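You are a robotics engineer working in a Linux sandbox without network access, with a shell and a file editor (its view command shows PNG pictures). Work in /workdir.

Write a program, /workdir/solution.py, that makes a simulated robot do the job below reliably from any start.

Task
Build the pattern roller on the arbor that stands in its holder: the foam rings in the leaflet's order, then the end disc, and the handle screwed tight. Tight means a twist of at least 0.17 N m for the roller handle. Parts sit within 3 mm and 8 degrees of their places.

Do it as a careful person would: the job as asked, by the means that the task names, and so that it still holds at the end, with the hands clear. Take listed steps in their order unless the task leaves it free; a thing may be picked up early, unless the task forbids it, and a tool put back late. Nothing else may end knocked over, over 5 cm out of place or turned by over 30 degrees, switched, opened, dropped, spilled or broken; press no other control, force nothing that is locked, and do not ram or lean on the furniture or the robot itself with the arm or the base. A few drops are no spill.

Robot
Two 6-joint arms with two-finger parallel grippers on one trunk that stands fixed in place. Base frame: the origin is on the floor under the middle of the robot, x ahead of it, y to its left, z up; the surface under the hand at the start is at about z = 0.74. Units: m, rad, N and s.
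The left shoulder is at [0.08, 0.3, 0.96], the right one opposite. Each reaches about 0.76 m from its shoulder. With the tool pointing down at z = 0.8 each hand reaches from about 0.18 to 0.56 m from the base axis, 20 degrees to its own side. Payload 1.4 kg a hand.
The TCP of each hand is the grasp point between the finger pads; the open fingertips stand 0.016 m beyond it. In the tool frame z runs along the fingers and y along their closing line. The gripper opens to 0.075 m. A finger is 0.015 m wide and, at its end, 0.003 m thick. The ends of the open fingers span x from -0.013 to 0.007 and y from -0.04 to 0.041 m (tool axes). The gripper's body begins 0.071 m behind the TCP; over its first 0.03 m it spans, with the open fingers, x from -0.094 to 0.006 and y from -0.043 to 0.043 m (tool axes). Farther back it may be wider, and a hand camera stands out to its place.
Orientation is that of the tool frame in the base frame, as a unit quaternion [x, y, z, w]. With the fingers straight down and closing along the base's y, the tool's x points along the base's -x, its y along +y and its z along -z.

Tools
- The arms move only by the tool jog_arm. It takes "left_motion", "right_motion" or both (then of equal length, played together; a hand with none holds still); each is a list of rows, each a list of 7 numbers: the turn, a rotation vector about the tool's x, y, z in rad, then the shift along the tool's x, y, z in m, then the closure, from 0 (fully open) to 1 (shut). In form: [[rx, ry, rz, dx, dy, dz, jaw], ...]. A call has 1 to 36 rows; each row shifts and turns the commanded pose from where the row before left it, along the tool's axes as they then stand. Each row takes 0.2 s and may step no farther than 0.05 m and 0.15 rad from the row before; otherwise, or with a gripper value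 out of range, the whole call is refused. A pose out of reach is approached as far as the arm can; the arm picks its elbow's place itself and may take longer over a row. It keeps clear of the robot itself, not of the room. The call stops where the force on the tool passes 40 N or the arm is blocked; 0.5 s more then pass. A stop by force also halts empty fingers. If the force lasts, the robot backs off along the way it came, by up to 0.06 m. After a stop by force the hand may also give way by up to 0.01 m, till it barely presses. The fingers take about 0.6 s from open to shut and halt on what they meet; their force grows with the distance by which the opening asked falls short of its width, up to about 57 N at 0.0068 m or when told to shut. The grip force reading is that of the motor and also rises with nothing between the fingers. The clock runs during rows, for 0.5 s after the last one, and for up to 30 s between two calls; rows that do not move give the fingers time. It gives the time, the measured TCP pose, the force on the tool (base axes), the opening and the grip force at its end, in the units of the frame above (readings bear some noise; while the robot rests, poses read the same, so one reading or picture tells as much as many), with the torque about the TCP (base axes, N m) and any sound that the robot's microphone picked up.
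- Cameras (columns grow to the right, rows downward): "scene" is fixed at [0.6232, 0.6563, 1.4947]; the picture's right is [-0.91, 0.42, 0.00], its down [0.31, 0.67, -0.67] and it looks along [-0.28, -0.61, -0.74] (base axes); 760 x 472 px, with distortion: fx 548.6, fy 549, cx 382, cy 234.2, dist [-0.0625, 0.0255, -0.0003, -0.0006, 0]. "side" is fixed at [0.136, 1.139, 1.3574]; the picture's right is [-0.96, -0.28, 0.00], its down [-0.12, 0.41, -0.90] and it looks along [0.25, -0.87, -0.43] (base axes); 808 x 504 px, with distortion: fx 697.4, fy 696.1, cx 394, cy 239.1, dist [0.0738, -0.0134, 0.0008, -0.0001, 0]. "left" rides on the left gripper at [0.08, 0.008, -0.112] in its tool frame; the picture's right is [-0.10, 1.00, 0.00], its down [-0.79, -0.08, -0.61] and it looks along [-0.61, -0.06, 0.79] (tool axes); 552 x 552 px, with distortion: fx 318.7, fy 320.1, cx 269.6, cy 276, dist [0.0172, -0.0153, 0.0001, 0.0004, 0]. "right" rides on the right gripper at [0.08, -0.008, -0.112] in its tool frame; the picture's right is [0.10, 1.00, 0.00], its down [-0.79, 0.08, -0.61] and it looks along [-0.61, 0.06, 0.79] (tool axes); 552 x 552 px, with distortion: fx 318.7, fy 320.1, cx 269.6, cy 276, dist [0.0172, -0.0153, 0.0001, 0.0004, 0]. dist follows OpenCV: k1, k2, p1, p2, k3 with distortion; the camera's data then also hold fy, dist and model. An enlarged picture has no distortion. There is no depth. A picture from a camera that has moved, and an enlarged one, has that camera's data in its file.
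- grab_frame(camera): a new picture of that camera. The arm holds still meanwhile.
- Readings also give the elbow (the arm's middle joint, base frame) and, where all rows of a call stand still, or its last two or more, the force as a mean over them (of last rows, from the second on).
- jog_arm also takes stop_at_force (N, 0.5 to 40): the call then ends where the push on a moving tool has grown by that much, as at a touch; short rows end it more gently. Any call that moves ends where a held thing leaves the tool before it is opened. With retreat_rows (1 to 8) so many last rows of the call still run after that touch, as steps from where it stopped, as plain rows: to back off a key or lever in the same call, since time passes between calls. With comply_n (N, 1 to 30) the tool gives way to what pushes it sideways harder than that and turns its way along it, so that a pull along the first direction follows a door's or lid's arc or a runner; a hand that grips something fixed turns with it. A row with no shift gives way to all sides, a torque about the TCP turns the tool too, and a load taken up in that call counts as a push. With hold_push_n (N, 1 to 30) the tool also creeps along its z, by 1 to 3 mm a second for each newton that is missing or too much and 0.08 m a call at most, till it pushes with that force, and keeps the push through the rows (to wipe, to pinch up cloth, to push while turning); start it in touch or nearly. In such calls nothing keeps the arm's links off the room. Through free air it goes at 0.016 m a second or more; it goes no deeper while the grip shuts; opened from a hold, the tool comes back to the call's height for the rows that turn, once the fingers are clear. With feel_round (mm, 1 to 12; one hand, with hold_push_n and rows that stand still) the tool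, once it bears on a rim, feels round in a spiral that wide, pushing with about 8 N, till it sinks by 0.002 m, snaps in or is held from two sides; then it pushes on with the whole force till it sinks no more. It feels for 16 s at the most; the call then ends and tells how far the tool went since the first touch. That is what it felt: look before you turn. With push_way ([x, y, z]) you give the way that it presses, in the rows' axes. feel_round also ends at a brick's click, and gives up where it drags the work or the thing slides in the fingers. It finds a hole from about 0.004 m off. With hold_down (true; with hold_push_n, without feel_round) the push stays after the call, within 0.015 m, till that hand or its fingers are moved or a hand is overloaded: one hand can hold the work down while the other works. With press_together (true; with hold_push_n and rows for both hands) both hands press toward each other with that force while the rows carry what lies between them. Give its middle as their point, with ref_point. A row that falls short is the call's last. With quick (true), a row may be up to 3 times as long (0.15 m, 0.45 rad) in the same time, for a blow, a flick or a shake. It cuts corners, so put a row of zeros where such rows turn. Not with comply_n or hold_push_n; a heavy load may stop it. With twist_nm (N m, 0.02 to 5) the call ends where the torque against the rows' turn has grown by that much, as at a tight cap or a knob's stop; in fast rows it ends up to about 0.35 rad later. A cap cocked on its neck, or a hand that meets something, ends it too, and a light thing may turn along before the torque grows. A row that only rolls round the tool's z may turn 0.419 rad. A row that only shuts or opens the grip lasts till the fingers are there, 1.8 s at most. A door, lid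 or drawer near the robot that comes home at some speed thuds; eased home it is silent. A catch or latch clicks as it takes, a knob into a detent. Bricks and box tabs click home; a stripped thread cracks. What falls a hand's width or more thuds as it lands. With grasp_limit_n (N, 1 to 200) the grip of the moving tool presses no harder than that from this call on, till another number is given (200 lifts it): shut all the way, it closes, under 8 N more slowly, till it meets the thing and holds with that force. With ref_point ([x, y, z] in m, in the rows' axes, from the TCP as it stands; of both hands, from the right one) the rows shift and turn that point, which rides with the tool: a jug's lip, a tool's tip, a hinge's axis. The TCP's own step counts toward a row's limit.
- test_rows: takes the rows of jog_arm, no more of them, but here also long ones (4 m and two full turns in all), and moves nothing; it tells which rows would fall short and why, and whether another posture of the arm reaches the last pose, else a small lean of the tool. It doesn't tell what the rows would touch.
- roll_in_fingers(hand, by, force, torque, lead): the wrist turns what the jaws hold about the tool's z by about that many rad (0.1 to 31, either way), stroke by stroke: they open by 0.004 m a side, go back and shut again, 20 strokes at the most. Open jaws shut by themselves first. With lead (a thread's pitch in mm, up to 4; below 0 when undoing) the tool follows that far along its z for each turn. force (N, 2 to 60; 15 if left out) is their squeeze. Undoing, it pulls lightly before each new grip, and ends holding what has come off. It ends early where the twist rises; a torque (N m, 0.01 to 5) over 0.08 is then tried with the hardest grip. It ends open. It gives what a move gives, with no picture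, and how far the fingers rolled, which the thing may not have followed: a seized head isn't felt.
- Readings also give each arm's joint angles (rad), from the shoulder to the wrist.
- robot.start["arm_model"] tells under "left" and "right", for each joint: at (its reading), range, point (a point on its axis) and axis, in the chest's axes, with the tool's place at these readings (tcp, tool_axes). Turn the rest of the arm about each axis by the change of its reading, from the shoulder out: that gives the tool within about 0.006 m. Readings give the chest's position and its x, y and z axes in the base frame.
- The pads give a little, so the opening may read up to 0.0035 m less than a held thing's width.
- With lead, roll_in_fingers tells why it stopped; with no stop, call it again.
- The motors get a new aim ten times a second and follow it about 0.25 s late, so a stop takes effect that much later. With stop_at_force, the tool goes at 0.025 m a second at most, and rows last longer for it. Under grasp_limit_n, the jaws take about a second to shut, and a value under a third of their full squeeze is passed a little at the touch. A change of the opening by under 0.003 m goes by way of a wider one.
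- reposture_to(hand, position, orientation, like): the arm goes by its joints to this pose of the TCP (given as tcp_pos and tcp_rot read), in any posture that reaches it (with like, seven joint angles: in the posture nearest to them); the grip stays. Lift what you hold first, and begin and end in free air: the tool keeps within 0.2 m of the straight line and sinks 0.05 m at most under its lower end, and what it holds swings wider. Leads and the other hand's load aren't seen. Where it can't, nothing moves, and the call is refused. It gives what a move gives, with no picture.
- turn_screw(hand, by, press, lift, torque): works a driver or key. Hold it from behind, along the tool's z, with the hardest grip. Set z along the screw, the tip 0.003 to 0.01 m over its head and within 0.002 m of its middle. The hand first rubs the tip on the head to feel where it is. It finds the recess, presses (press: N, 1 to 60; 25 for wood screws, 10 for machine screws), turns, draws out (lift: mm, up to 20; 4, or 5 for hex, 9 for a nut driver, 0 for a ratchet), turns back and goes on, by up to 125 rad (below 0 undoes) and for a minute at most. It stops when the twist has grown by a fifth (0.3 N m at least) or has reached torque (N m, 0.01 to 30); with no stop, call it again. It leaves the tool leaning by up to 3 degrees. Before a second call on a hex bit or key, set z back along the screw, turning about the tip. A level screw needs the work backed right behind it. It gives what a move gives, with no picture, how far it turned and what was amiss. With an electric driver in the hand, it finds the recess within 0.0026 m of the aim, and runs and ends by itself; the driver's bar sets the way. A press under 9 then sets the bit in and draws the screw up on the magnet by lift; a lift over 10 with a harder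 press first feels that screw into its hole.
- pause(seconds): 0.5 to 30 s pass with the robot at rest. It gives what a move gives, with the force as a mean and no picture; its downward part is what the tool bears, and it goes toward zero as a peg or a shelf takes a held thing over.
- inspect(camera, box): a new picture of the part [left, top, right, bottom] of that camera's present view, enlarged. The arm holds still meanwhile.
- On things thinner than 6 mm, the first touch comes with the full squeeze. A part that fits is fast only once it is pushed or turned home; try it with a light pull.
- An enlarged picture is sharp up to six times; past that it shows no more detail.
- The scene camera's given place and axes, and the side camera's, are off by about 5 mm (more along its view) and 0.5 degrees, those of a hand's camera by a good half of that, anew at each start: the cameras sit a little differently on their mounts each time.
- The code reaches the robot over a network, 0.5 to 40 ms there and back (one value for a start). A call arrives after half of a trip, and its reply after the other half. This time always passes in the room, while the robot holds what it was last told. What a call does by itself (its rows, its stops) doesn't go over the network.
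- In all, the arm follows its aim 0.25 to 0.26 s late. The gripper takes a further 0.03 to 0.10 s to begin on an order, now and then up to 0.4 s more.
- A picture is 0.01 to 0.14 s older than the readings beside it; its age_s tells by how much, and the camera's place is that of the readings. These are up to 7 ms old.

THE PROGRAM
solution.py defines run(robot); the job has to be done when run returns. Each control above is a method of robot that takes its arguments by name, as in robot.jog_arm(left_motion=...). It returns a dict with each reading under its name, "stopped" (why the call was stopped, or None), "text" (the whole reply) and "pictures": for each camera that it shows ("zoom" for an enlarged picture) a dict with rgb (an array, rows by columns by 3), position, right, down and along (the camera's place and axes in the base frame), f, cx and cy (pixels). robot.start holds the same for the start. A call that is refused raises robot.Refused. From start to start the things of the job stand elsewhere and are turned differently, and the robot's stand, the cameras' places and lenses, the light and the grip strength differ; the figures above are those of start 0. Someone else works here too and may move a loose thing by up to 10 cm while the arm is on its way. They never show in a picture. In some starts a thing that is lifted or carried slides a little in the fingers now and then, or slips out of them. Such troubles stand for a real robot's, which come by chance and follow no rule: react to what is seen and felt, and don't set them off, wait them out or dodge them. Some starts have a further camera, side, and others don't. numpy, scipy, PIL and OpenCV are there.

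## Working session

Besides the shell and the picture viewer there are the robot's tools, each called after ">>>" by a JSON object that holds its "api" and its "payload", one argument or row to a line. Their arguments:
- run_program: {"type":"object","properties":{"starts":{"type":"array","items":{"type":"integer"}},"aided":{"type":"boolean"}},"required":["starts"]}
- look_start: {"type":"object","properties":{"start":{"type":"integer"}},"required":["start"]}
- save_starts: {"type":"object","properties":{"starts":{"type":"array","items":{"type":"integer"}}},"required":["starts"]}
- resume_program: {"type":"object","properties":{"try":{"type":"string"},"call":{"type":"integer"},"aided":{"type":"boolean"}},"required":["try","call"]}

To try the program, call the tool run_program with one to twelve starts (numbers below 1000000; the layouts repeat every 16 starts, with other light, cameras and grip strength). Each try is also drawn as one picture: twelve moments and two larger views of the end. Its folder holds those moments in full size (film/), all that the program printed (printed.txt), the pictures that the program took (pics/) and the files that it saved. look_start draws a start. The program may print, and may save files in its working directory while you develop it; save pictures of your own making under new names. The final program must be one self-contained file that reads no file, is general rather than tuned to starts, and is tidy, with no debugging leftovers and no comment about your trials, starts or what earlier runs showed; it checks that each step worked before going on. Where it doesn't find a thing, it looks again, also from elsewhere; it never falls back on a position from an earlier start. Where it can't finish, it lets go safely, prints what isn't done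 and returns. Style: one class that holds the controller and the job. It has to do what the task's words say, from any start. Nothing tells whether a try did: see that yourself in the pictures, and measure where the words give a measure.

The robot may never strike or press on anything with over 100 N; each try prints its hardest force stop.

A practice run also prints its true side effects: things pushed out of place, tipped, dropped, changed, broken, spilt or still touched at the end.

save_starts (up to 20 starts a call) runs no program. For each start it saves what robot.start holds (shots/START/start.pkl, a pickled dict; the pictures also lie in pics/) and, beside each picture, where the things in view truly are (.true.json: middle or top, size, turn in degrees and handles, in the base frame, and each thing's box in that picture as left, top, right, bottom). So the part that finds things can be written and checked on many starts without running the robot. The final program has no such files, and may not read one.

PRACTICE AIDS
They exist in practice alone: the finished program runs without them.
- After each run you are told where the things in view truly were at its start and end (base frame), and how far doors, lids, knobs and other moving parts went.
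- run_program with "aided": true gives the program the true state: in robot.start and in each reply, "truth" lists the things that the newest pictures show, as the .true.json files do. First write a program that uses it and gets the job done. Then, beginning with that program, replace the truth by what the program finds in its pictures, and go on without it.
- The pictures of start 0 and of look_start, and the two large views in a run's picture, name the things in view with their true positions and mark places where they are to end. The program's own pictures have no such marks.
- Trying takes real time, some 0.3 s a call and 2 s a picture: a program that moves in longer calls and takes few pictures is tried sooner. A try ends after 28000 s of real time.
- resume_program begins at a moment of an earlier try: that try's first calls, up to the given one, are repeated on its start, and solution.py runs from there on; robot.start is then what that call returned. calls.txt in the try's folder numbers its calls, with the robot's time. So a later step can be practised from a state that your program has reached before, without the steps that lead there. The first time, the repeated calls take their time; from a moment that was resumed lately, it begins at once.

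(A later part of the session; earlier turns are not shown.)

```bash
cd /workdir && cat src/c_see.py
```

```text
    # ----- seeing -----

    @staticmethod
    def lens(picture):
        axes = np.array([picture["right"], picture["down"], picture["along"]], float).T
        return Record(pose=frame(picture["position"], Rotation.from_matrix(axes).as_matrix()), f=picture["f"],
                      centre=np.array([picture["cx"], picture["cy"]]) - 0.5,
                      size=np.array(picture["rgb"].shape[1::-1]))

    @staticmethod
    def project(lens, points):
        return lens.f * points[..., :2] / np.maximum(points[..., 2:], 0.005) + lens.centre

    def develop(self, camera, picture):
        """A view: the picture without distortion, with its camera's data."""
        view = self.lens(picture)
        view.camera, view.rgb, view.cache = camera, np.ascontiguousarray(picture["rgb"]), {}
        if picture.get("dist") is not None:
            ideal = np.array([[view.f, 0, view.centre[0]], [0, view.f, view.centre[1]], [0, 0, 1]])
            real = ideal + np.diag([0, picture["fy"] - view.f, 0])
            maps = cv2.initUndistortRectifyMap(real, np.array(picture["dist"], float), None, ideal,
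                                               view.size.tolist(), cv2.CV_32FC1)
            view.rgb = cv2.remap(view.rgb, *maps, cv2.INTER_CUBIC, borderMode=cv2.BORDER_REPLICATE)
        return view

    def look(self, camera, points=None, margin=0.03):
        """A new view, enlarged round the points if any are given."""
        lens = self.lenses[camera]
        if points is not None:
            local = carry(inv(self.eye(camera)), np.atleast_2d(points))
            pixels, reach = self.project(lens, local), margin * lens.f / np.maximum(local[:, 2:], 0.05)
            low, high = (pixels - reach).min(0), (pixels + reach).max(0)
            size = lens.size * max(1 / 6, *((high - low) / lens.size))
            if size[0] < 0.9 * lens.size[0]:
                low = np.clip((low + high - size) / 2, 0, lens.size - size)
                reply = self.robot.inspect(camera=camera, box=[int(round(v)) for v in np.r_[low, low + size]])
                return self.develop(camera, reply["pictures"]["zoom"])
        return self.develop(camera, self.robot.grab_frame(camera=camera)["pictures"][camera])

    @staticmethod
    def colour(view, kind):
        """How much each pixel looks like this kind of thing, from 0 to 1."""
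        if "hsv" not in view.cache:
            smooth = cv2.GaussianBlur(view.rgb.astype(np.float32), (0, 0), 1.2)
            small = cv2.resize(view.rgb, None, fx=0.125, fy=0.125, interpolation=cv2.INTER_AREA)
            around = cv2.resize(cv2.medianBlur(small, 25).astype(np.float32), view.size.tolist())
            view.cache["hsv"] = cv2.cvtColor(smooth / 255, cv2.COLOR_RGB2HSV)
            view.cache["contrast"] = np.log((smooth + 4) / (around + 4))
        if kind not in view.cache:
            hue, saturation, value = cv2.split(view.cache["hsv"])
            red, green, blue = cv2.split(view.cache["contrast"])
            if kind in HUES:
                middle, width, least = HUES[kind]
                tests = [(width - abs(wrap(hue - middle, 360))) / 5, (saturation - least) / 0.08, (value - 0.05) / 0.04]
            elif kind == "holder":
                tests = [(-green - 0.35) / 0.3, (red - green - 0.03) / 0.08, (28 - abs(wrap(hue - 12, 360))) / 5]
            else:
                tests = [(red - blue - 0.06) / 0.1, (red - green - 0.01) / 0.04, (15 - abs(hue - 29)) / 4, (green + 1.3) / 0.3]
            view.cache[kind] = np.clip(np.min(tests, 0), 0, 1)
        return view.cache[kind]

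    @staticmethod
    def slopes(view, level):
        """The colour gradients of the view, shrunk 2 ** level times, and the least that counts as an edge."""
        if level not in view.cache:
            image = np.sqrt(view.rgb.astype(np.float32) + 10)
            for _ in range(level):
                image = cv2.pyrDown(image)
            image = cv2.GaussianBlur(image, (0, 0), 0.3 if level else 0.7)
            across, down = cv2.Scharr(image, -1, 1, 0) / 32, cv2.Scharr(image, -1, 0, 1) / 32
            grain = np.median(np.sqrt((across[::3, ::3] ** 2 + down[::3, ::3] ** 2).sum(2)))
            view.cache[level] = across, down, float(np.clip(2 * grain, 0.04, 0.14))
        return view.cache[level]

    @staticmethod
    def edge_strength(across, down, normal_x, normal_y):
        along_normal = norm(across * normal_x + down * normal_y, axis=-1)
        return np.maximum(along_normal - 1.5 * norm(down * normal_x - across * normal_y, axis=-1), 0), along_normal

    def edge_maps(self, view, level):
        """For twelve directions, how near each pixel is to an edge of that direction."""
        if ("edges", level) not in view.cache:
            across, down, least = self.slopes(view, level)
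            maps = []
            for angle in np.arange(12, dtype=np.float32) * np.float32(np.pi / 12):
                strength = self.edge_strength(across, down, np.cos(angle), np.sin(angle))[0]
                maps.append(cv2.GaussianBlur(strength / (strength + 2 * least), (0, 0), 0.7))
            view.cache["edges", level] = np.pad(maps, ((0, 0), (1, 1), (1, 1)))
        return view.cache["edges", level]

    def screens(self, camera, name):
        """All else that may hide a thing from the camera, in the camera's frame."""
        back = inv(self.eye(camera))
        solids = [(back @ self.pose(other), self.things[other].shape, -0.0005) for other in self.known() if other != name]
        balls = np.vstack([np.c_[carry(back, self.body(hand, arm.q)), arm.body[:, 4]] for hand, arm in self.arms.items()])
        return solids, balls[norm(balls[:, :3], axis=1) > balls[:, 3] + 0.01]

    @staticmethod
    def hidden(points, solids, balls):
        """Which points, given in the camera's frame, lie behind one of the solids or balls."""
        def crossed(middles, radii):
            along = np.clip(unit(points) @ middles.T, 0, norm(points, axis=1, keepdims=True))
            return (middles ** 2).sum(1) - 2 * along * (unit(points) @ middles.T) + along ** 2 < radii ** 2

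        result = crossed(balls[:, :3], balls[:, 3]).any(1)
        if solids:
            bounds = np.vstack([np.c_[carry(pose, model.balls[:, :3]), model.balls[:, 3]] for pose, model, _ in solids])
            pieces = [(pose, planes, shrink) for pose, model, shrink in solids for planes in model.planes]
            for pose, planes, shrink in itertools.compress(pieces, crossed(bounds[:, :3], bounds[:, 3]).any(0)):
                normals = planes[:, :3] @ pose[:3, :3].T
                at_camera, rise = planes[:, 3] + shrink - normals @ pose[:3, 3], points @ normals.T
                share = -at_camera / np.where(abs(rise) < 1e-12, 1e-12, rise)
                result |= np.where(rise < 0, share, 0).max(1) < np.minimum(np.where(rise < 0, 1, share).min(1), 1)
        return result

    def outline(self, view, model, pose, screens, count):
        """Samples of a model's visible edges: pixels, normals, and pixel motion per change of the pose."""
        sight = -pose[:3, 3] @ pose[:3, :3] - model.edges[:, :3]
        face_a, face_b = model.edges[:, 6:9], model.edges[:, 9:]
        front_a, front_b = (face_a * sight).sum(1) > 0, (face_b * sight).sum(1) > 0
        rows = model.edges[(front_a ^ front_b) | (front_a & ((face_a * face_b).sum(1) < 0.8))]
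        points = carry(pose, rows[:, :3])
        pixels = self.project(view, points)
        chosen = np.flatnonzero(((pixels > 3) & (pixels < view.size - 4)).all(1))
        chosen = chosen[~self.hidden(points[chosen], screens[0] + [(pose, model, 0.0001)], screens[1])]
        share = len(chosen) / max(len(rows), 1)
        chosen = chosen[np.linspace(0, len(chosen) - 1, min(count, len(chosen))).astype(int)]
        points, pixels = points[chosen], pixels[chosen]
        by_shift = view.f / points[:, 2, None, None] * (np.eye(2, 3) - points[:, :2, None] / points[:, 2, None, None] * UP)
        motion = np.concatenate([np.cross((points - pose[:3, 3])[:, None], by_shift), by_shift], 2)
        along = unit((by_shift @ (rows[chosen, 3:6] @ pose[:3, :3].T)[..., None])[..., 0])
        return Record(pixels=pixels, normals=along[:, ::-1] * [1, -1], motion=motion, share=share)

    def core_pixels(self, view, model, pose, screens):
        points = carry(pose, model.core)
        pixels = self.project(view, points)
        return pixels[((pixels > 0) & (pixels < view.size - 1)).all(1) & ~self.hidden(points, *screens)]

    def edges_near(self, view, line, level, reach):
        """The offsets along each sample's normal at which edges lie, and how clear they are."""
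        across, down, least = self.slopes(view, level)
        steps = np.arange(-reach - 1, reach + 2)
        grid = (line.pixels[:, None] / 2 ** level + steps[:, None] * line.normals[:, None]).astype(np.float32)
        strength, size = self.edge_strength(*(cv2.remap(image, grid, None, cv2.INTER_CUBIC) for image in (across, down)),
                                            line.normals[:, None, :1], line.normals[:, None, 1:])
        before, here, after, strength = size[:, :-2], size[:, 1:-1], size[:, 2:], strength[:, 1:-1]
        offsets = steps[1:-1] + np.clip(0.5 * (after - before) / np.maximum(2 * here - before - after, 1e-9), -0.5, 0.5)
        clear = ((here > before) & (here >= after)) * strength ** 2 / (strength ** 2 + least ** 2)
        return offsets, clear * np.sqrt(here / (here.max(1, keepdims=True) + 1e-9))

    def guesses(self, view, thing, pose, spread, screens, level):
        """The few poses within the spread at which the outline matches the picture best."""
        scale, maps = 2 ** level, self.edge_maps(view, level)
        line = self.outline(view, thing.shape, pose, screens, 100)
        drift = line.motion.mean(0)
        roam = drift @ spread @ drift.T + 0.25 * scale ** 2 * np.eye(2)
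        by_pixel = spread @ drift.T @ inv(roam)
        values, vectors = np.linalg.eigh(spread - by_pixel @ drift @ spread)
        root = vectors * np.sqrt(np.maximum(values, 0))
        warp = np.einsum("ni,nij->nj", line.normals, line.motion) @ root / np.sqrt(len(line.pixels)) / scale
        _, sizes, ways = np.linalg.svd(warp, full_matrices=False)
        counts = np.minimum((2.4 * sizes[:3]).astype(int), (5, 2, 1))
        reach = np.minimum(3.5 * np.sqrt(np.diag(roam)) / scale, 60).astype(int)
        steps = np.mgrid[-reach[0]:reach[0] + 1, -reach[1]:reach[1] + 1].reshape(2, -1).T
        odd = ((steps @ inv(roam)) * steps).sum(1) * scale ** 2
        found = []
        for mix in itertools.product(*(np.arange(-n, n + 1) * 2.5 / (n + 0.5) for n in counts)):
            trial = nudge(pose, root @ ways[:3].T @ mix)
            line = self.outline(view, thing.shape, trial, screens, 100)
            if len(line.pixels) < 12:
                continue
            bins = np.round(np.arctan2(line.normals[:, 1], line.normals[:, 0]) * 12 / np.pi).astype(int) % 12
            at = np.clip(np.round(line.pixels / scale).astype(int) + 1 + steps[:, None], 0, np.array(maps.shape[:0:-1]) - 1)
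            score = maps[bins, at[..., 1], at[..., 0]].mean(1) - 0.003 * (odd + np.dot(mix, mix))
            core = self.core_pixels(view, thing.shape, trial, screens)
            if len(core):
                at = np.clip(core.astype(int) + scale * steps[:, None], 0, view.size - 1)
                score += (0.2 if thing.kind in HUES else 0.05) * self.colour(view, thing.kind)[at[..., 1], at[..., 0]].mean(1)
            for _ in range(2):
                best = score.argmax()
                found.append((score[best], nudge(trial, by_pixel @ steps[best] * scale)))
                score[norm(steps - steps[best], axis=1) < 2.5] = -1
        found.sort(key=lambda item: -item[0])
        return [trial for score, trial in found[:4] if score > found[0][0] - 0.08]

    def refine(self, view, thing, pose, expected, spread, screens, top):
        """Pulls the outline onto the picture's edges, from coarse to fine."""
        trust = inv(spread)
        for level in [top, *range(top, -1, -1), 0]:
            line = self.outline(view, thing.shape, pose, screens, 260)
            if len(line.pixels) < 12:
                return None
            offsets, clear = self.edges_near(view, line, level, 3)
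            slope = np.einsum("ni,nij->nj", line.normals, line.motion) / 2 ** level
            density = min(1.0, 0.0005 * view.f / pose[2, 3] / 2 ** level) * 2.0
            away, change, rows = difference(pose, expected), np.zeros(6), np.arange(len(slope))
            for width in (2.0, 1.4, 1.0, 0.8, 0.8):
                match = clear * np.exp(-0.5 * ((offsets - (slope @ change)[:, None]) / width) ** 2)
                best = match.argmax(1)
                weighted = slope.T * match[rows, best] * density
                weight, pull = weighted @ slope, weighted @ offsets[rows, best]
                change = solve(weight + trust, pull - trust @ away)
            pose = nudge(pose, change)
        core = self.core_pixels(view, thing.shape, pose, screens).astype(int)
        return Record(pose=pose, weight=weight, pull=pull - weight @ change, match=match.max(1).mean(),
                      odd=(away + change) @ trust @ (away + change), share=line.share,
                      colour=self.colour(view, thing.kind)[core[:, 1], core[:, 0]].mean() if len(core) else 1.0)

    def fit(self, view, name):
        """The best match of a thing near where it is expected, or None if too little of it is in view."""
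        thing = self.things[name]
        pose, slope = self.linearise(lambda x: inv(self.eye(view.camera, x)) @ self.pose(name, x))
        spread = 1.5 * slope @ self.cov @ slope.T + np.diag([0.002] * 3 + [0.0004] * 3) ** 2
        screens = self.screens(view.camera, name)
        if pose[2, 3] < 0.02 or len(self.outline(view, thing.shape, pose, screens, 100).pixels) < 25:
            return None
        distance = norm(carry(pose, thing.shape.balls[:, :3]), axis=1).min()
        level = int(np.clip(round(np.log2(0.0008 * view.f / distance)), 0, 3))
        fits = [self.refine(view, thing, guess, pose, spread, screens, level)
                for guess in [pose] + self.guesses(view, thing, pose, spread, screens, level)]
        return max(filter(None, fits), key=lambda fit: fit.match - 0.004 * fit.odd, default=None)

    def convincing(self, name, fit):
        colour = fit.colour if name in self.rings else 1
        return fit.match > 0.4 + 0.5 * max(0.7 - colour, 0) and fit.odd < 40 and colour > 0.1

    def accept(self, view, name, fit):
        floor = np.diag([0.001] * 3 + [0.0001] * 3) ** 2
        soften = inv(np.eye(6) + fit.weight @ floor)
        self.correct(lambda x: inv(self.eye(view.camera, x)) @ self.pose(name, x), fit.pose,
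                     soften @ fit.weight, soften @ fit.pull)

    def observe(self, view, name, slips=()):
        """Updates the filter from a view. True: seen; False: not where it should be; None: out of sight.

        slips: spreads by which the thing may have moved unnoticed; one counts if it explains the view clearly better.
        """
        fit, cov = self.fit(view, name), self.cov
        for slip in slips:
            if not fit or fit.match < 0.85 or fit.odd > 20:
                self.cov = self.cov.copy()
                self.loosen(name, slip)
                other = self.fit(view, name)
                if other and other.match > max(0.5, fit.match + 0.08 - 0.004 * fit.odd if fit else 0):
                    fit, cov = other, self.cov
        self.cov = cov
        if fit and self.convincing(name, fit):
            self.accept(view, name, fit)
            return True
        return False if fit and fit.share > 0.6 else None

    def from_above(self, view, image, height):
        """An image of the view laid on a level plane, cell by cell of the table's grid."""
        points = carry(inv(self.eye(view.camera)), (GRID + height * UP).reshape(-1, 3))
        pixels = self.project(view, points).reshape(GRID.shape[:2] + (2,))
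        return cv2.remap(image, np.clip(pixels, -9, 9999).astype(np.float32), None, cv2.INTER_LINEAR)

    def blobs(self, view, kind, count):
        """The places on the table that show most of this kind's colour."""
        height, size = {"holder": (0.015, 0.025), "handle": (0.03, 0.01), "disc": (0.007, 0.012)}.get(kind, (0.012, 0.014))
        plan = self.from_above(view, self.colour(view, kind), height)
        score = cv2.GaussianBlur(plan, (0, 0), size / CELL) - cv2.GaussianBlur(plan, (0, 0), 2.2 * size / CELL)
        peaks = (score == cv2.dilate(score, np.ones((9, 9)))) & (score > 0.1)
        return GRID[peaks][np.argsort(-score[peaks])][:count]

    def match(self, view, name, poses, spread):
        """Tries a lost thing at each of the poses and keeps the one that the view shows best, if any."""
        found = []
        for pose in poses:
            self.assume(name, None, pose, spread)
            fit = self.fit(view, name)
            if fit and fit.share > 0.5 and fit.match > (0.5 if name in self.rings else 0.55) and fit.colour > 0.5:
                found.append((fit.match, pose, fit))
        if not found:
            self.assume(name, None, None)
            return False
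        _, pose, fit = max(found, key=lambda item: item[0])
        self.assume(name, None, pose, np.multiply(spread, [1, 1, 5, 10, 10, 1]))
        fit.pull = np.zeros(6)
        self.accept(view, name, fit)
        return True

    def search(self, view, name):
        """Looks for a thing anywhere on the table; one that may have fallen, also askew and on its side."""
        kind = self.things[name].kind
        self.assume(name, None, None)
        taken = [self.pose(other)[:3, 3] for other in self.known() if self.things[other].parent is None]
        reach = 0.01 if kind == "holder" else 0.005
        yaws = {"holder": np.arange(6) / 6, "disc": [0], "handle": [0, 1 / 6]}.get(kind, np.arange(3) / 6)
        places = [place for place in self.blobs(view, kind, 40) if all(norm(place - other) > 0.025 for other in taken)
                  and (kind == "holder" or norm(place - self.pose("holder")[:3, 3]) < 0.5)]
        if self.match(view, name, [upright(place, yaw * np.pi) for place in places[:8] for yaw in yaws],
                      [0.001, 0.001, 0.001 if kind == "disc" else 0.15, reach, reach, 0.0003]):
            return True
        if not (self.things[name].touched or (name == "handle" and self.stack)):
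            return False
        radius, height = POSTS.get(kind, POSTS["ring"])[0]
        side = frame([-height / 2, 0, radius - 0.0015], turn([0, np.pi / 2, 0]))
        poses = [upright(0.005 * UP, yaw * np.pi) for yaw in yaws] + list(upright(0 * UP, np.radians(range(90, 270, 20))) @ side)
        places = [place for place in places if self.room_at(place) > 0.01]
        return self.match(view, name, [shifted(pose, place) for place in places[:4] for pose in poses],
                          [0.05, 0.05, 0.15, 0.012, 0.012, 0.002] if name == "handle" else [0.2] * 3 + [0.008, 0.008, 0.003])
```

```bash
cd /workdir && cat src/d_move.py src/e_survey.py
```

```text
    # ----- moving -----

    def read(self, reply):
        """Takes in the readings of a reply. The joint angles are sharpened by the tool's place."""
        self.reply = reply
        for hand, arm in self.arms.items():
            q = np.array(reply[hand + "_joint angles"])[JOINTS]
            tool, slope = self.forward(hand, q)
            told = frame(reply[hand + "_tcp_pos"], Rotation.from_quat(reply[hand + "_tcp_rot"]).as_matrix())
            weighted = slope.T * [0.1, 0.1, 0.1, 8, 8, 8]
            q = q + solve(weighted @ slope + np.eye(6), weighted @ difference(told, tool))
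            moved = np.maximum(abs(q - arm.q) - 0.001, 0)
            kept, slot = np.exp(-moved / SLACK_TRAVEL - norm(moved)), self.slots[hand + " slack"]
            self.x[slot] *= kept
            self.cov[slot] *= kept[:, None]
            self.cov[:, slot] *= kept
            self.loosen(hand + " slack", SLACK * np.sqrt(1 - kept ** 2))
            arm.q, arm.width = q, reply[hand + "_gripper_width"]
            self.things[hand + " fingers"].shape = finger_shape(round(arm.width, 3))

    def rows(self, hand, aims):
        """The rows that take the commanded pose through the poses of these joint angles."""
        arm = self.arms[hand]
        poses = self.forward(hand, np.vstack([arm.aim, aims]))[0]
        return {hand + "_motion": np.c_[difference(inv(poses[:-1]) @ poses[1:], np.eye(4)), np.full(len(aims), arm.jaw)].tolist()}

    def send(self, hand, aims, jaw=None, **options):
        arm = self.arms[hand]
        arm.jaw = arm.jaw if jaw is None else jaw
        aims = self.subdivide(hand, [arm.aim, *aims], 0.047, 0.14)
        for first in range(0, len(aims), 36):
            self.read(self.robot.jog_arm(**self.rows(hand, aims[first:first + 36]), **options))
            arm.aim = aims[first:first + 36][-1]
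            if self.reply["stopped"] or "out of reach" in self.reply["text"]:
                arm.aim = arm.q
                self.anchor(hand)
                raise RuntimeError(f"the {hand} arm fell short: {self.reply['stopped'] or 'out of reach'}")

    def anchor(self, hand):
        """Rows are relative, so one that falls short shifts all later ones. This sets the commanded pose anew."""
        aim = self.arms[hand].aim
        pose = self.forward(hand, aim)[0]
        with contextlib.suppress(self.robot.Refused):
            self.read(self.robot.reposture_to(hand=hand, position=pose[:3, 3].tolist(), like=np.insert(aim, 2, 0).tolist(),
                                              orientation=Rotation.from_matrix(pose[:3, :3]).as_quat().tolist()))

    def burden(self, hand, q):
        """The factor on each joint's friction: the shoulder's grows with the reach."""
        return np.where(np.arange(6) == 1, 0.25 + 1.75 * abs(self.forward(hand, q)[1][5, 1]), 1)

    def lead(self, hand, path):
        """Aims for a path: each joint is led by as much as its friction holds it back. The last aim slackens."""
        arm = self.arms[hand]
        way, last, aims = np.zeros(6), arm.q, []
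        for q in path:
            moving, drag = abs(q - last) > 0.001, arm.drag * self.burden(hand, q)
            way, last = np.where(moving, np.sign(q - last), way), np.where(moving, q, last)
            aims.append(last + drag.mean(0) + way * (drag[0] - drag[1]) / 2)
        return np.clip(aims + [last + drag.mean(0)], *arm.limits.T)

    def subdivide(self, hand, corners, shift, angle):
        """The path through these joint angles in steps no longer than given, without its first point."""
        path = []
        for start, end in zip(corners[:-1], corners[1:]):
            poses = self.forward(hand, np.linspace(start, end, 9))[0]
            steps = difference(poses[1:], poses[:-1])
            count = 8 * max(norm(steps[:, 3:], axis=1).max() / shift, norm(steps[:, :3], axis=1).max() / angle)
            path += list(np.linspace(start, end, int(max(count, abs(end - start).max() / angle / 1.5)) + 2)[1:])

    def travel(self, hand, corners, jaw=None, step=0.035, free=True):
        """Moves along joint angles, eases to rest and slackens. In free air it notes how far each joint trails."""
        arm = self.arms[hand]
        path = self.subdivide(hand, [arm.q, *corners], step, 0.11)
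        before = np.vstack([arm.q, path])[-2]
        ease = [0.45, 0.72, 0.88, 0.96, 1, 1, 1] if abs(path[-1] - before).max() > 0.03 else [0.6, 1, 1, 1]
        path = np.vstack([path[:-1], before + np.outer(ease, path[-1] - before)])
        aims = self.lead(hand, path)
        self.send(hand, aims, jaw)
        driven = free & (np.sign(DRAG) * (path[-1] - before) > 0.0015)
        stuck = abs(arm.q - before) < 0.001
        trail = DRAG * np.clip((aims[-2] - arm.q) / self.burden(hand, arm.q) / DRAG, 0.1, 2.5)
        arm.drag += driven * np.where(stuck, 0.6, 0.3) * np.clip(trail - arm.drag, -0.008, 0.008)

    def misfit(self, hand, pose, play):
        """How far the held part, or else the tool, is from where the tool's pose would put it, in units of the play.

        play: the turn, the level shift and the rise that may remain. Also gives the change per joint angle.
        """
        arm = self.arms[hand]
        part, tool = self.pose(arm.held or hand), self.tool(hand)
        slope = self.forward(hand, arm.q)[1]
        slope[3:] += np.cross(slope[:3].T, part[:3, 3] - tool[:3, 3]).T
        scale = np.repeat(play, (3, 2, 1))
        return difference(pose @ inv(tool) @ part, part) / scale, slope / scale[:, None]

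    def inch(self, hand, pose, play):
        """One small move toward a pose. Each joint that moves stops a little off, so few are moved."""
        error, slope = self.misfit(hand, pose, play)
        choices = np.array(list(itertools.product((0, 1), repeat=6)))[1:]
        slopes = slope * choices[:, None]
        back = np.swapaxes(slopes, 1, 2)
        steps = solve(back @ slopes + 50 * np.eye(6), back @ error[:, None])[..., 0]
        left = 3 * norm(error - steps @ slope.T, axis=1) ** 2 + choices @ (SCATTER * norm(slope, axis=0)) ** 2
        self.travel(hand, [self.arms[hand].q + steps[left.argmin()]], step=0.006)

    def straight(self, hand, pose, step=0.02, free=True):
        """Moves the tool to a pose on a straight line."""
        start = self.tool(hand)
        change = difference(pose, start)
        shares = np.linspace(0, 1, int(max(norm(change[3:]) / 0.015, norm(change[:3]) / 0.1)) + 2)[1:]
        q, reached = self.joints_for(hand, nudge(start, np.outer(shares, change)), self.arms[hand].q)
        if not reached[-1]:
            raise RuntimeError(f"a pose is out of the {hand} arm's reach")
        self.travel(hand, q, step=step, free=free)

    def settle(self, hand, pose, play):
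        """Brings the tool to a nearby pose and works off what friction leaves over."""
        def distance():
            return norm(difference(pose, self.tool(hand)) * [0.1, 0.1, 0.1, 1, 1, 1])

        if distance() > 0.008:
            self.straight(hand, pose)
        for count in range(8):
            if norm(self.misfit(hand, pose, play)[0]) < 1:
                break
            if count > 1 and distance() > 0.011:
                raise RuntimeError(f"something is in the {hand} hand's way")
            self.inch(hand, pose, play)

    def rise(self, hand, height):
        """Lifts the tool, as far as the arm can."""
        poses = lifted(self.tool(hand), np.linspace(0, height, int(height / 0.02) + 2)[1:, None])
        self.travel(hand, self.joints_for(hand, poses, self.arms[hand].q)[0], step=0.025)

    def dipped(self, hand, q, depth):
        """The joint angles after sinking by the shoulder alone, which is straight down at the arbor's top."""
        return q - np.eye(6)[1] * depth / self.forward(hand, q)[1][5, 1]

    def grip(self, hand, width, rows=3, **options):
        self.send(hand, np.tile(self.arms[hand].aim, (rows, 1)), closure(width), **options)

    # ----- planning -----

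    def joints_for(self, hand, poses, seed=None):
        """The joint readings that put the tool truly at the poses, and whether they do."""
        arm = self.arms[hand]
        low, high = np.maximum(arm.limits[:, 0] + 0.04, STRETCH), arm.limits[:, 1] - 0.04
        q = np.broadcast_to([0, 0.6, 1.4, 0.7, 1.57, 0] if seed is None else seed, poses.shape[:-2] + (6,)).copy()
        if seed is None:
            wrist = poses[..., :3, 3] - 0.18 * poses[..., :3, 2] - arm.points[0]
            q[..., 0] = np.arctan2(wrist[..., 1], wrist[..., 0]) * arm.axes[0, 2]
        scale = np.array([0.2, 0.2, 0.2, 1, 1, 1])
        for _ in range(22):
            error = difference(poses, self.tool(hand, q)) * scale
            if abs(error).max() < 2e-5:
                break
            slope = self.forward(hand, q)[1] * scale[:, None]
            back = np.swapaxes(slope, -1, -2)
            step = solve(back @ slope + 2e-5 * np.eye(6), back @ error[..., None])[..., 0]
            q = np.clip(q + step / np.maximum(1, abs(step).max(-1, keepdims=True) / 0.4), low, high)
        return q, abs(error).max(-1) < 2e-4

    def strain(self, hand, q):
        """Grows as a joint nears its end or the arm its full stretch."""
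        low, high = self.arms[hand].limits.T
        room = np.minimum(q - np.maximum(low, STRETCH), high - q)
        return (np.maximum(1 - room / [0.2, 0.2, 0.45, 0.2, 0.3, 0.2], 0) ** 2).sum(-1)

    def posts(self, skip):
        """The known things as upright cylinders: x, y, radius and the height of the top."""
        posts = [MAST]
        for name in self.known():
            thing, pose = self.things[name], self.pose(name)
            if name not in skip and thing.parent not in HANDS:
                for radius, top in POSTS.get(thing.kind, POSTS["ring"]):
                    lean = radius * norm(pose[:2, 2])
                    posts += [[*point[:2], radius, point[2] + lean]
                              for point in carry(pose, np.outer([1] if lean < 0.002 else [0, 0.5, 1], top * UP))]
        return np.array(posts)

    def room_at(self, points):
        cells = np.clip(((points - GRID[0, 0])[..., :2] / CELL).astype(int), 0, np.array(self.room.shape) - 1)
        return self.room[cells[..., 0], cells[..., 1]]

    def clearance(self, hand, q, width=None, skip=()):
        """For sets of joint readings: the least gap to what is known, and to table not seen bare."""
        arm, other = self.arms[hand], HANDS[hand == "left"]
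        fingers = FINGER_BALLS + [0, (arm.width if width is None else width) / 2, 0, 0]
        carried = np.r_[fingers, fingers * [1, -1, 1, 1]]
        if arm.held:
            radius, top = POSTS.get(self.things[arm.held].kind, POSTS["ring"])[0]
            rim = carry(self.relative(arm.held, hand), lathe(12, (radius - 0.004, 0.004), (radius - 0.004, top - 0.004)))
            carried = np.r_[carried, np.c_[rim, np.full(len(rim), 0.004)]]
        tool, upper = self.tool(hand, q), np.count_nonzero(arm.body[:, 0] < 2)
        balls = np.concatenate([self.body(hand, q), carry(tool, carried[:, :3])], -2)
        radii = np.r_[arm.body[:, 4], carried[:, 3]]
        x, y, z = np.moveaxis(balls, -1, 0)
        reckoned = carry(self.forward(hand, q)[0] @ inv(tool), balls)
        gap = norm(np.maximum(abs([balls, reckoned] - PLATFORM[0]) - PLATFORM[1], 0), axis=-1).min(0)
        in_hand = np.r_[arm.body[:, 0] == 5, np.ones(len(carried), bool)]
        for i in range(upper):
            gap = np.minimum(gap, norm(balls - balls[..., i, None, :], axis=-1) - radii[i] - 0.01 + ~in_hand)
        gap = np.minimum(gap, z - TABLE + 0.1 * ("table" in skip) * (np.arange(len(radii)) >= len(arm.body)))
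        for post_x, post_y, radius, top in self.posts(skip):
            beside, above = np.hypot(x - post_x, y - post_y) - radius, z - top
            gap = np.minimum(gap, np.hypot(np.maximum(beside, 0), np.maximum(above, 0)) + np.minimum(np.maximum(beside, above), 0))
        if other not in skip:
            for middle, radius in zip(self.body(other, self.arms[other].q)[::3], self.arms[other].body[::3, 4]):
                gap = np.minimum(gap, norm(balls - middle, axis=-1) - radius - 0.03)
            gap = np.minimum(gap, norm(balls - self.tool(other)[:3, 3], axis=-1) - 0.06)
        unknown = np.hypot(self.room_at(balls), np.maximum(z - TABLE - CLUTTER_HEIGHT, 0))
        return (gap - radii)[..., upper:].min(-1), (unknown - radii)[..., upper:].min(-1)

    def route(self, hand, goal, width=None):
        """Joint angles to pass on a clear way to the goal."""
        arm = self.arms[hand]
        ends = np.array([arm.q, goal])
        at_ends = np.array(self.clearance(hand, ends, width))

        def shortfall(corners):
            path = self.subdivide(hand, [arm.q, *corners], 0.012, 0.08)
            from_ends = norm(path[:, None] - ends, axis=-1)
            wanted = np.minimum((at_ends[:, None] - 0.003 + 0.04 * from_ends).min(-1), [[0.035], [0.02]])
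            return np.maximum(wanted - self.clearance(hand, path, width), 0).max(1) @ [1, 0.15]

        def raised(q, by):
            return np.clip(q + by * np.array([0, -0.6, 0.3, 0.1, 0, 0]), arm.limits[:, 0] + 0.05, arm.limits[:, 1] - 0.05)

        ways = [[goal]] + [[raised(q, by) for q, by in zip(ends, lifts) if by] + [goal]
                           for lifts in sorted(itertools.product((0, 0.3, 0.7, 1.2, 1.8), repeat=2), key=sum)[1:]]
        ways += [[raised(q + self.random.normal(size=6) * [0.3, 0.1, 0.05, 0.3, 0.3, 0.3], self.random.uniform(0.5, 1.6))
                  for q in ends] + [goal] for _ in range(40)]
        misses = []
        for way in ways:
            misses.append(shortfall(way))
            if misses[-1] == 0:
                break
        if min(misses) > 0.012:
            raise RuntimeError(f"the {hand} arm has no clear way")
        return ways[int(np.argmin(misses))]

    def go(self, hand, goal, width=None):
        self.travel(hand, self.route(hand, goal, width), None if width is None else closure(width))
        if (abs(self.arms[hand].q - goal) > ASTRAY).any():
            self.anchor(hand)

    def bearing(self, hand, point):
        """The direction from the arm's foot to a point."""
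        away = point - self.arms[hand].points[0]
        return np.arctan2(away[..., 1], away[..., 0])

    def park(self, hand):
        """Folds the arm high and to its own side, where it hides least from the scene camera."""
        arm = self.arms[hand]
        if arm.rest is None:
            outward = np.sign(arm.points[0, 1]) * arm.axes[0, 2]
            choices = [np.array([outward * swing, lean, 1.75 - lean, 1.0, 1.57, 0])
                       for swing in (0.7, 0.3, 1.1, 1.5) for lean in (-0.2, -0.4)]
            middle = self.pose("holder")[:3, 3] if "holder" in self.known() else np.array([0.45, 0, TABLE])
            area = GRID[::8, ::8].reshape(-1, 3)
            back = inv(self.eye("scene"))
            area = carry(back, area[(norm(area - middle, axis=1) < 0.33) & (area[:, 0] > 0.2)])
            arm.rest = min(choices, key=lambda q: self.hidden(
                area, [], np.c_[carry(back, self.body(hand, q)), arm.body[:, 4] + 0.03]).sum())
        if abs(arm.rest - arm.q).max() > 0.1:
            self.go(hand, arm.rest)

    def vantage(self, hand, target, distance, swing=0.0, slant=0.95):
        """Takes the hand's camera to where it sees the target, from about this far, this side and this high."""
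        arm = self.arms[hand]
        wishes = np.array(list(itertools.product((0.8, 1, 1.25, 1.6), (-0.6, -0.3, 0, 0.3, 0.6), (-0.4, -0.2, 0, 0.2, 0.4))))
        heading, slants = self.bearing(hand, target) + swing + wishes[:, 1], slant + wishes[:, 2]
        sight = np.c_[np.cos(heading) * np.cos(slants), np.sin(heading) * np.cos(slants), -np.sin(slants)]
        rotations = attitude(heading, 1.28 - slants)
        q, reached = self.joints_for(hand, frame(target - distance * wishes[:, :1] * sight - rotations @ arm.mount[:3, 3], rotations))
        usable = reached & (np.minimum(*self.clearance(hand, q)) > 0.04)
        if "holder" not in self.known():
            usable &= self.tool(hand, q)[:, 2, 3] > TABLE + STUD_TOP + 0.07
        cost = ((wishes - [1, 0, 0]) ** 2).sum(1) + 0.3 * self.strain(hand, q)
        if usable.any():
            self.go(hand, q[np.where(usable, cost, np.inf).argmin()])
        return usable.any()

    # ----- finding the parts -----

    def loose(self):
        return [name for name in self.parts if self.things[name].parent is None]

    def missing(self):
        return [name for name in ["holder"] + self.parts if self.things[name].pose is None]

    def chart(self, view):
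        """Notes where the view shows bare table, and how far each cell is from any that may be cluttered."""
        plan = self.from_above(view, cv2.GaussianBlur(view.rgb.astype(np.float32), (0, 0), 1.5) + 4, 0)
        red, green, blue = cv2.split(np.log(np.maximum(plan, 1)))
        tones = np.dstack([red - blue, red - green, green])
        near = (norm(GRID - self.pose("holder")[:3, 3], axis=-1) < 0.2) & (green > 1.5)
        if near.sum() > 2000:
            steep = np.hypot(*np.gradient(green)) > 0.07
            bare = (abs(tones - np.median(tones[near], 0)) < [0.1, 0.05, 0.75]).all(-1) & ~steep
            self.bare |= cv2.morphologyEx(bare.astype(np.uint8), cv2.MORPH_OPEN, np.ones((3, 3)))
        for x, y, radius, _ in self.posts(()):
            self.bare |= np.hypot(GRID[..., 0] - x, GRID[..., 1] - y) < radius + 0.02
        self.room = CELL * cv2.distanceTransform(cv2.morphologyEx(self.bare, cv2.MORPH_CLOSE, np.ones((7, 7))), cv2.DIST_L2, 5)

    def scan(self, view):
        """Checks the known things in a view and looks in it for those that are lost."""
        if "holder" in self.missing():
            if not self.search(view, "holder"):
                return
            self.assume("arbor", "holder", np.eye(4), ARBOR_PLAY)
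        if view.camera in HANDS and not self.arms[view.camera].held:
            self.observe(view, view.camera + " fingers")
        seen = {name: self.observe(view, name) for name in ["holder"] + self.loose() if name in self.known()}
        if any(seen.values()):
            for name in self.loose():
                if seen.get(name) is False and not self.observe(view, name):
                    self.assume(name, None, None)
            for name in self.missing():
                self.search(view, name)
            self.chart(view)

    def overview(self, camera="scene"):
        """Scans the parts with a fixed camera."""
        if "holder" in self.missing():
            for side in (0.1, -0.3, 0.4, -0.55):
                if "holder" in self.missing():
                    self.scan(self.look(camera, [0.5, side, TABLE], 0.2))
        elif self.missing():
            for corner in carry(self.pose("holder"), lathe(4, (0.15, 0))):
                if self.missing():
                    self.scan(self.look(camera, [corner, self.pose("holder")[:3, 3] * 0.5 + corner * 0.5], 0.15))
        else:
            self.scan(self.look(camera, [self.pose(name)[:3, 3] for name in ["holder"] + self.loose()], 0.06))

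    def hunt(self, wanted):
        """Looks from one place after another until the wanted things are found."""
        def done():
            return not set(wanted) & set(self.missing())

        for camera in self.fixed_cameras:
            if not done():
                for hand in HANDS:
                    self.park(hand)
                self.overview(camera)
        for spot in np.r_[[[0, 0, 0]], lathe(6, (0.18, 0)), lathe(8, (0.33, 0))]:
            if done():
                break
            spot = spot + (self.pose("holder")[:3, 3] if "holder" in self.known() else [0.5, 0, TABLE])
            hand = HANDS[int(spot[1] < 0)]
            self.park(HANDS[hand == "left"])
            if self.vantage(hand, spot, 0.3):
                self.scan(self.look(hand))
        return done()

    def survey(self):
        """Finds all parts, and learns the errors of both arms from their cameras' views of them."""
        pictures = self.robot.start["pictures"]
        for camera in self.fixed_cameras + list(HANDS):
            self.scan(self.develop(camera, pictures[camera]))
        if not self.hunt(["holder"]):
            raise RuntimeError("the arbor in its holder was not found")
        for hand in HANDS:
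            self.park(HANDS[hand == "left"])
            for distance, swing, slant in ((0.42, 0.0, 0.9), (0.33, -0.6, 0.8), (0.33, 0.6, 0.65)):
                if self.vantage(hand, self.pose("holder")[:3, 3] + 0.06 * UP, distance, swing, slant):
                    view = self.look(hand)
                    self.scan(view)
                    self.observe(view, "arbor")
        for hand in HANDS:
            self.park(hand)
        self.hunt(self.parts)
```

```bash
cd /workdir && cat src/f_job.py src/h_run.py
```

```text
    # ----- picking up -----

    def grasp_poses(self, name, headings, tilts, short=0.0):
        """Tool poses that hold a part between the fingertips, by this much short of its axis."""
        rotations, point = attitude(headings, tilts), carry(self.pose(name), GRIP_HEIGHT.get(name, 0.011) * UP)[0]
        return frame(point - rotations @ PAD - short * unit(rotations[..., 2] * [1, 1, 0]), rotations)

    def costs(self, hand, poses, width, skip, least=0.003):
        """Joint readings for the poses, and how awkward each is once the other arm is out of the way."""
        q, reached = self.joints_for(hand, poses)
        cost = np.full(len(q), np.inf)
        if reached.any():
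            gap, unknown = self.clearance(hand, q[reached], width, (*skip, *HANDS))
            cost[reached] = (np.where(gap < least, np.inf, 3 * np.maximum(1 - gap / 0.025, 0) ** 2)
                             + 3 * np.clip(1 - unknown / 0.015, 0, 2) + 2 * self.strain(hand, q[reached]))
        return q, cost

    def main_hand(self):
        return min(HANDS, key=lambda hand: norm(self.pose("holder")[:3, 3] - self.arms[hand].points[0]))

    def plan_pick(self, name, short=0.0):
        """The best hand, heading and tilt to take a part with: straight onto the arbor, or to a better place first.

        A part that lies on its side is taken along its axis; the hand's tilt changes by a right angle as it is set upright.
        """
        swings, tilts = sweep(range(-100, 101, 5))
        part, arbor, plans = self.pose(name), self.pose("arbor"), []
        lying, axis = part[2, 2] < 0.7, np.arctan2(part[1, 2], part[0, 2])
        for hand in sorted(HANDS, key=lambda hand: hand != self.main_hand()):
            headings = self.bearing(hand, part[:3, 3]) + swings
            if lying:
                headings = headings - wrap(headings - axis, np.pi)
            elif name == "handle":
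                headings = headings - wrap(headings - yaw_of(part) - np.pi / 2, np.pi / 3)
            grasps = self.grasp_poses(name, headings, tilts, short)
            held_tilts = tilts + lying * np.pi / 2 * np.cos(headings - axis)
            taking = np.maximum(*(self.costs(hand, lifted(grasps, lift), OPENING.get(name, 0.068), (name, "table"))[1]
                                  for lift in (0, HOVER))) + 0.15 * swings ** 2 + 2 * (tilts - 0.45) ** 2
            ends, end_tilts = self.bearing(hand, arbor[:3, 3]) + swings, tilts + lying * np.pi / 2
            over = frame(arbor[:3, 3] + (STUD_TOP + 0.025 + GRIP_HEIGHT.get(name, 0.011)) * UP, attitude(ends, end_tilts))
            giving = self.costs(hand, over @ frame(-PAD), 0.05, self.stack + ["arbor"])[1].reshape(-1, len(TILTS))
            room = 6 if name == "handle" else 2
            giving = worst(giving, room, room).ravel() + 0.3 * swings ** 2 + 10 * np.maximum(tilts - 0.5, 0) ** 2
            if not plans:
                detour = np.nan_to_num(giving.min(), posinf=0) + DETOUR * (1 + self.things[name].moves)
            fitting = abs(held_tilts[:, None] - end_tilts) < 0.01
            if name in self.rings:
                fitting &= abs(wrap(ends - yaw_of(arbor) - headings[:, None] + yaw_of(part), np.pi / 2)) < 0.045
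            fitting &= not (plans if name == "handle" else lying)
            setting = np.where(abs(held_tilts) > 1, np.inf, detour + 10 * lying * held_tilts ** 2)
            for direct, total in ((True, taking + np.where(fitting, giving, np.inf).min(1)), (False, taking + setting)):
                i = total.argmin()
                plans.append(Record(cost=total[i], name=name, hand=hand, grasp=(headings[i], tilts[i], short), direct=direct))
        best = min(plans, key=lambda plan: plan.cost)
        return best if short or np.isfinite(best.cost) else self.plan_pick(name, POSTS.get(name, POSTS["ring"])[0][0] / 2)

    def close_up(self, camera, name):
        return self.look(camera, carry(self.pose(name), self.things[name].shape.core), 0.02)

    def watch(self, camera, name):
        """Updates a part's pose from a close view, and tells whether it was seen."""
        return self.observe(self.close_up(camera, name), name)

    def check_hold(self, hand, view):
        """Finds the held part in the view, also where it has slid in the fingers."""
        arm = self.arms[hand]
        self.loosen(arm.held, CREEP)
        if arm.width < 0.006 or not self.observe(view, arm.held, (5 * CREEP, 12 * CREEP)):
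            raise RuntimeError(f"the {arm.held} is not seen in the {hand} hand")

    def pick(self, plan):
        """Takes a part from the table. False if it is not where it was, or something has come in the way."""
        name, hand, arm = plan.name, plan.hand, self.arms[plan.hand]

        def grasp(lift):
            return lifted(self.grasp_poses(name, *plan.grasp), lift)

        self.park(HANDS[hand == "left"])
        planned = self.pose(name)
        self.go(hand, self.joints_for(hand, grasp(HOVER))[0], OPENING.get(name, 0.068))
        self.scan(self.look(hand))
        if name in self.missing() or (abs(difference(self.pose(name), planned)) > [0.5, 0.5, 0.15, 0.02, 0.02, 0.02]).any():
            return False
        if np.isinf(self.costs(hand, grasp(0)[None], None, (name, "table"), 0)[1][0]):
            return False
        self.straight(hand, grasp(0.02))
        if not self.watch(hand, name):
            self.assume(name, None, None)
            self.rise(hand, HOVER)
            return False
        self.things[name].touched = True
        self.settle(hand, grasp(0), (0.05, 0.0022, 0.0016))
        self.grip(hand, 0, 2, grasp_limit_n=GENTLE if name in self.rings else FIRM)
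        self.loosen(name, [0.02, 0.02, 0.06, 0.002, 0.002, 0.001])
        self.hand_over(name, hand)
        self.things[name].pose[1, 3] = 0
        arm.held = name
        self.rise(hand, HOVER)
        self.check_hold(hand, self.close_up(hand, name))
        return True

    def let_go(self, hand, parent):
        arm = self.arms[hand]
        self.hand_over(arm.held, parent)
        self.grip(hand, OPENING.get(arm.held, 0.068))
        arm.held = None

    def set_down(self, hand):
        """Puts the held part on a free spot that the arm nearest to the arbor reaches well."""
        arm, name = self.arms[hand], self.arms[hand].held
        heights = carry(inv(self.pose(name)), self.body(hand, arm.q))[:, 2] - arm.body[:, 4]
        drop = max(0, 0.008 - heights[arm.body[:, 0] == 5].min())
        spots, room = GRID[::6, ::6].reshape(-1, 3), self.room[::6, ::6].ravel()
        for x, y, radius, top in self.posts(()):
            room = np.minimum(room, np.hypot(spots[:, 0] - x, spots[:, 1] - y) - radius - 0.3 * max(top - TABLE - 0.02, 0))
        cost = 8 * np.maximum(1 - room / 0.09, 0) ** 2 + 100 * (room < 0.04)
        cost += 100 * (norm(spots - self.pose("holder")[:3, 3], axis=1) > 0.26)
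        for user in (hand, self.main_hand()):
            cost += 30 * (norm((spots - self.arms[user].points[0])[:, :2], axis=1) - 0.4) ** 2
        best = np.repeat(np.argsort(cost)[:25], 24)
        poses = upright(spots[best] + drop * UP, np.arange(len(best)) * np.pi / 12) @ self.relative(hand, name)
        q, above = self.costs(hand, shifted(poses, HOVER * UP), None, ("table",))
        cost = cost[best] + above + self.costs(hand, poses, OPENING.get(name, 0.068), ("table",))[1] + 0.3 * q[:, 5] ** 2
        if cost.min() > 100:
            raise RuntimeError(f"there is no room to set the {name} down")
        self.go(hand, q[cost.argmin()])
        self.scan(self.look(hand))
        self.settle(hand, shifted(poses[cost.argmin()], 0.008 * UP), (0.04, 0.006, 0.003))
        self.straight(hand, shifted(self.tool(hand), (TABLE + drop - 0.002 - self.pose(name)[2, 3]) * UP), 0.004, False)
        self.let_go(hand, None)
        pose = self.pose(name)
        self.assume(name, None, upright([*pose[:2, 3], TABLE], yaw_of(pose)), [0.001, 0.001, 0.08, 0.004, 0.004, 0.0003])
        self.things[name].moves += 1
        self.rise(hand, HOVER + 0.02)
        if not self.watch(hand, name):
            self.assume(name, None, None)

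    def find_bore(self):
        """Looks at one end of the lying handle to learn which end has the bore. False if it is not seen lying."""
        pose = self.pose("handle")
        swings = {hand: wrap(np.arctan2(pose[1, 2], pose[0, 2]) - self.bearing(hand, pose[:3, 3]), np.pi) for hand in HANDS}
        hand = min(HANDS, key=lambda hand: abs(swings[hand]) + 3 * norm(pose[:3, 3] - self.arms[hand].points[0]))
        self.park(HANDS[hand == "left"])
        self.vantage(hand, pose[:3, 3], 0.22, swings[hand], 0.75)
        self.scan(self.look(hand))
        if "handle" in self.missing() or self.pose("handle")[2, 2] > 0.7:
            return False
        view = self.close_up(hand, "handle")
        if not self.observe(view, "handle"):
            return False
        pose = inv(self.eye(hand)) @ self.pose("handle")
        top = pose[:3, 2] @ pose[:3, 3] < 0
        pixels = self.project(view, carry(pose, lathe(12, (0.002, top * HANDLE_HEIGHT), (0.0075, top * HANDLE_HEIGHT))))
        middle, rim = cv2.remap(view.rgb, pixels.reshape(2, 12, 2).astype(np.float32), None, cv2.INTER_LINEAR).mean((1, 2))
        if top == (middle < 0.75 * rim):
            self.assume("handle", None, self.pose("handle") @ frame(HANDLE_HEIGHT * UP, turn([np.pi, 0, 0])),
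                        [0.01, 0.01, 0.03, 0.003, 0.003, 0.001])
        return True

    def fetch(self, kind):
        """Gets a part of this kind into a hand so that it can go onto the arbor, and tells which hand."""
        for _ in range(8):
            names = [name for name in self.loose() if self.things[name].kind == kind]
            if set(names) <= set(self.missing()) and not self.hunt(names[:1]):
                raise RuntimeError(f"the {names[0]} was not found")
            if kind == "handle" and self.pose(kind)[2, 2] < 0.7 and not self.find_bore():
                continue
            plan = min((self.plan_pick(name) for name in names if name in self.known()), key=lambda plan: plan.cost)
            if np.isinf(plan.cost):
                raise RuntimeError(f"the {plan.name} is out of reach")
            if self.pick(plan):
                if plan.direct:
                    return plan.hand
                self.set_down(plan.hand)
        raise RuntimeError(f"no {kind} part could be taken")

    # ----- the whole job -----

    def at_arbor(self, hand):
        return "arbor" in self.known() and norm(self.relative(hand, "arbor")[:2, 3]) < 0.035

    def withdraw(self, hand):
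        """Takes the hand off the arbor or up from the table."""
        if not self.arms[hand].held:
            self.grip(hand, 0.06)
        if self.at_arbor(hand) and "handle" in self.stack:
            self.straight(hand, self.tool(hand) @ frame(-HOVER * UP))
        else:
            missing = TABLE + (STUD_TOP + 0.035 if self.at_arbor(hand) else HOVER) - self.tool(hand)[2, 3]
            if missing > 0.005:
                self.rise(hand, missing)

    def free_hands(self):
        """Ends with both hands empty and in free air."""
        for hand, arm in self.arms.items():
            if arm.held:
                self.grip(hand, 0, 6)
            if arm.held and arm.width < 0.006:
                self.assume(arm.held, None, None)
                arm.held = None
            self.withdraw(hand)
            if arm.held:
                self.set_down(hand)

    def check_arbor(self):
        """A part that got lost may have fallen onto the arbor. If it has slid to its seat, it counts as put on."""
        lost = [name for name in self.missing() if (self.things[name].kind,) == ORDER[len(self.stack):][:1]]
        hand, arbor = self.main_hand(), self.pose("arbor")
        self.park(HANDS[hand == "left"])
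        if lost and self.vantage(hand, arbor[:3, 3] + 0.14 * UP, 0.25, slant=0.6):
            view = self.look(hand)
            self.scan(view)
            heights = np.arange(self.seat(), STUD_TOP + 0.005, 0.008)
            poses = [arbor @ upright(height * UP, yaw) for height in heights for yaw in np.radians([0, 30, 60])]
            if lost[0] in self.missing() and self.match(view, lost[0], poses, [0.06, 0.06, 0.15, 0.001, 0.001, 0.004]):
                if lost[0] != "handle" and abs(self.height(lost[0]) - self.seat()) < 0.003:
                    self.add_to_stack(lost[0], self.seat())

    def build(self):
        while len(self.stack) < len(ORDER) - 1:
            self.mount(self.fetch(ORDER[len(self.stack)]))
        if "handle" not in self.stack:
            self.start_thread(self.fetch("handle"))
        self.screw()

    def attempt(self, *steps):
        """Runs the steps and tells whether all of them worked."""
        try:
            for step in steps:
                step()
        except (RuntimeError, self.robot.Refused) as trouble:
            print(f"Trouble: {trouble}")
            return False
        return True

    def run(self):
        self.read(self.robot.start)
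        done, setbacks = self.attempt(self.survey, self.build), []
        while not done and "arbor" in self.known() and setbacks.count(len(self.stack)) < 4:
            setbacks.append(len(self.stack))
            done = self.attempt(self.free_hands, self.jostled, self.check_arbor, self.build)
        self.attempt(self.free_hands, *(functools.partial(self.park, hand) for hand in HANDS))
        if done:
            print("The roller is built and its handle is tight.")
        else:
            print("Not done: " + ", ".join([f"putting on the {kind} part" for kind in ORDER[len(self.stack):]]
                                           + ["tightening the handle"]))


def run(robot):
    RollerBuilder(robot).run()
```

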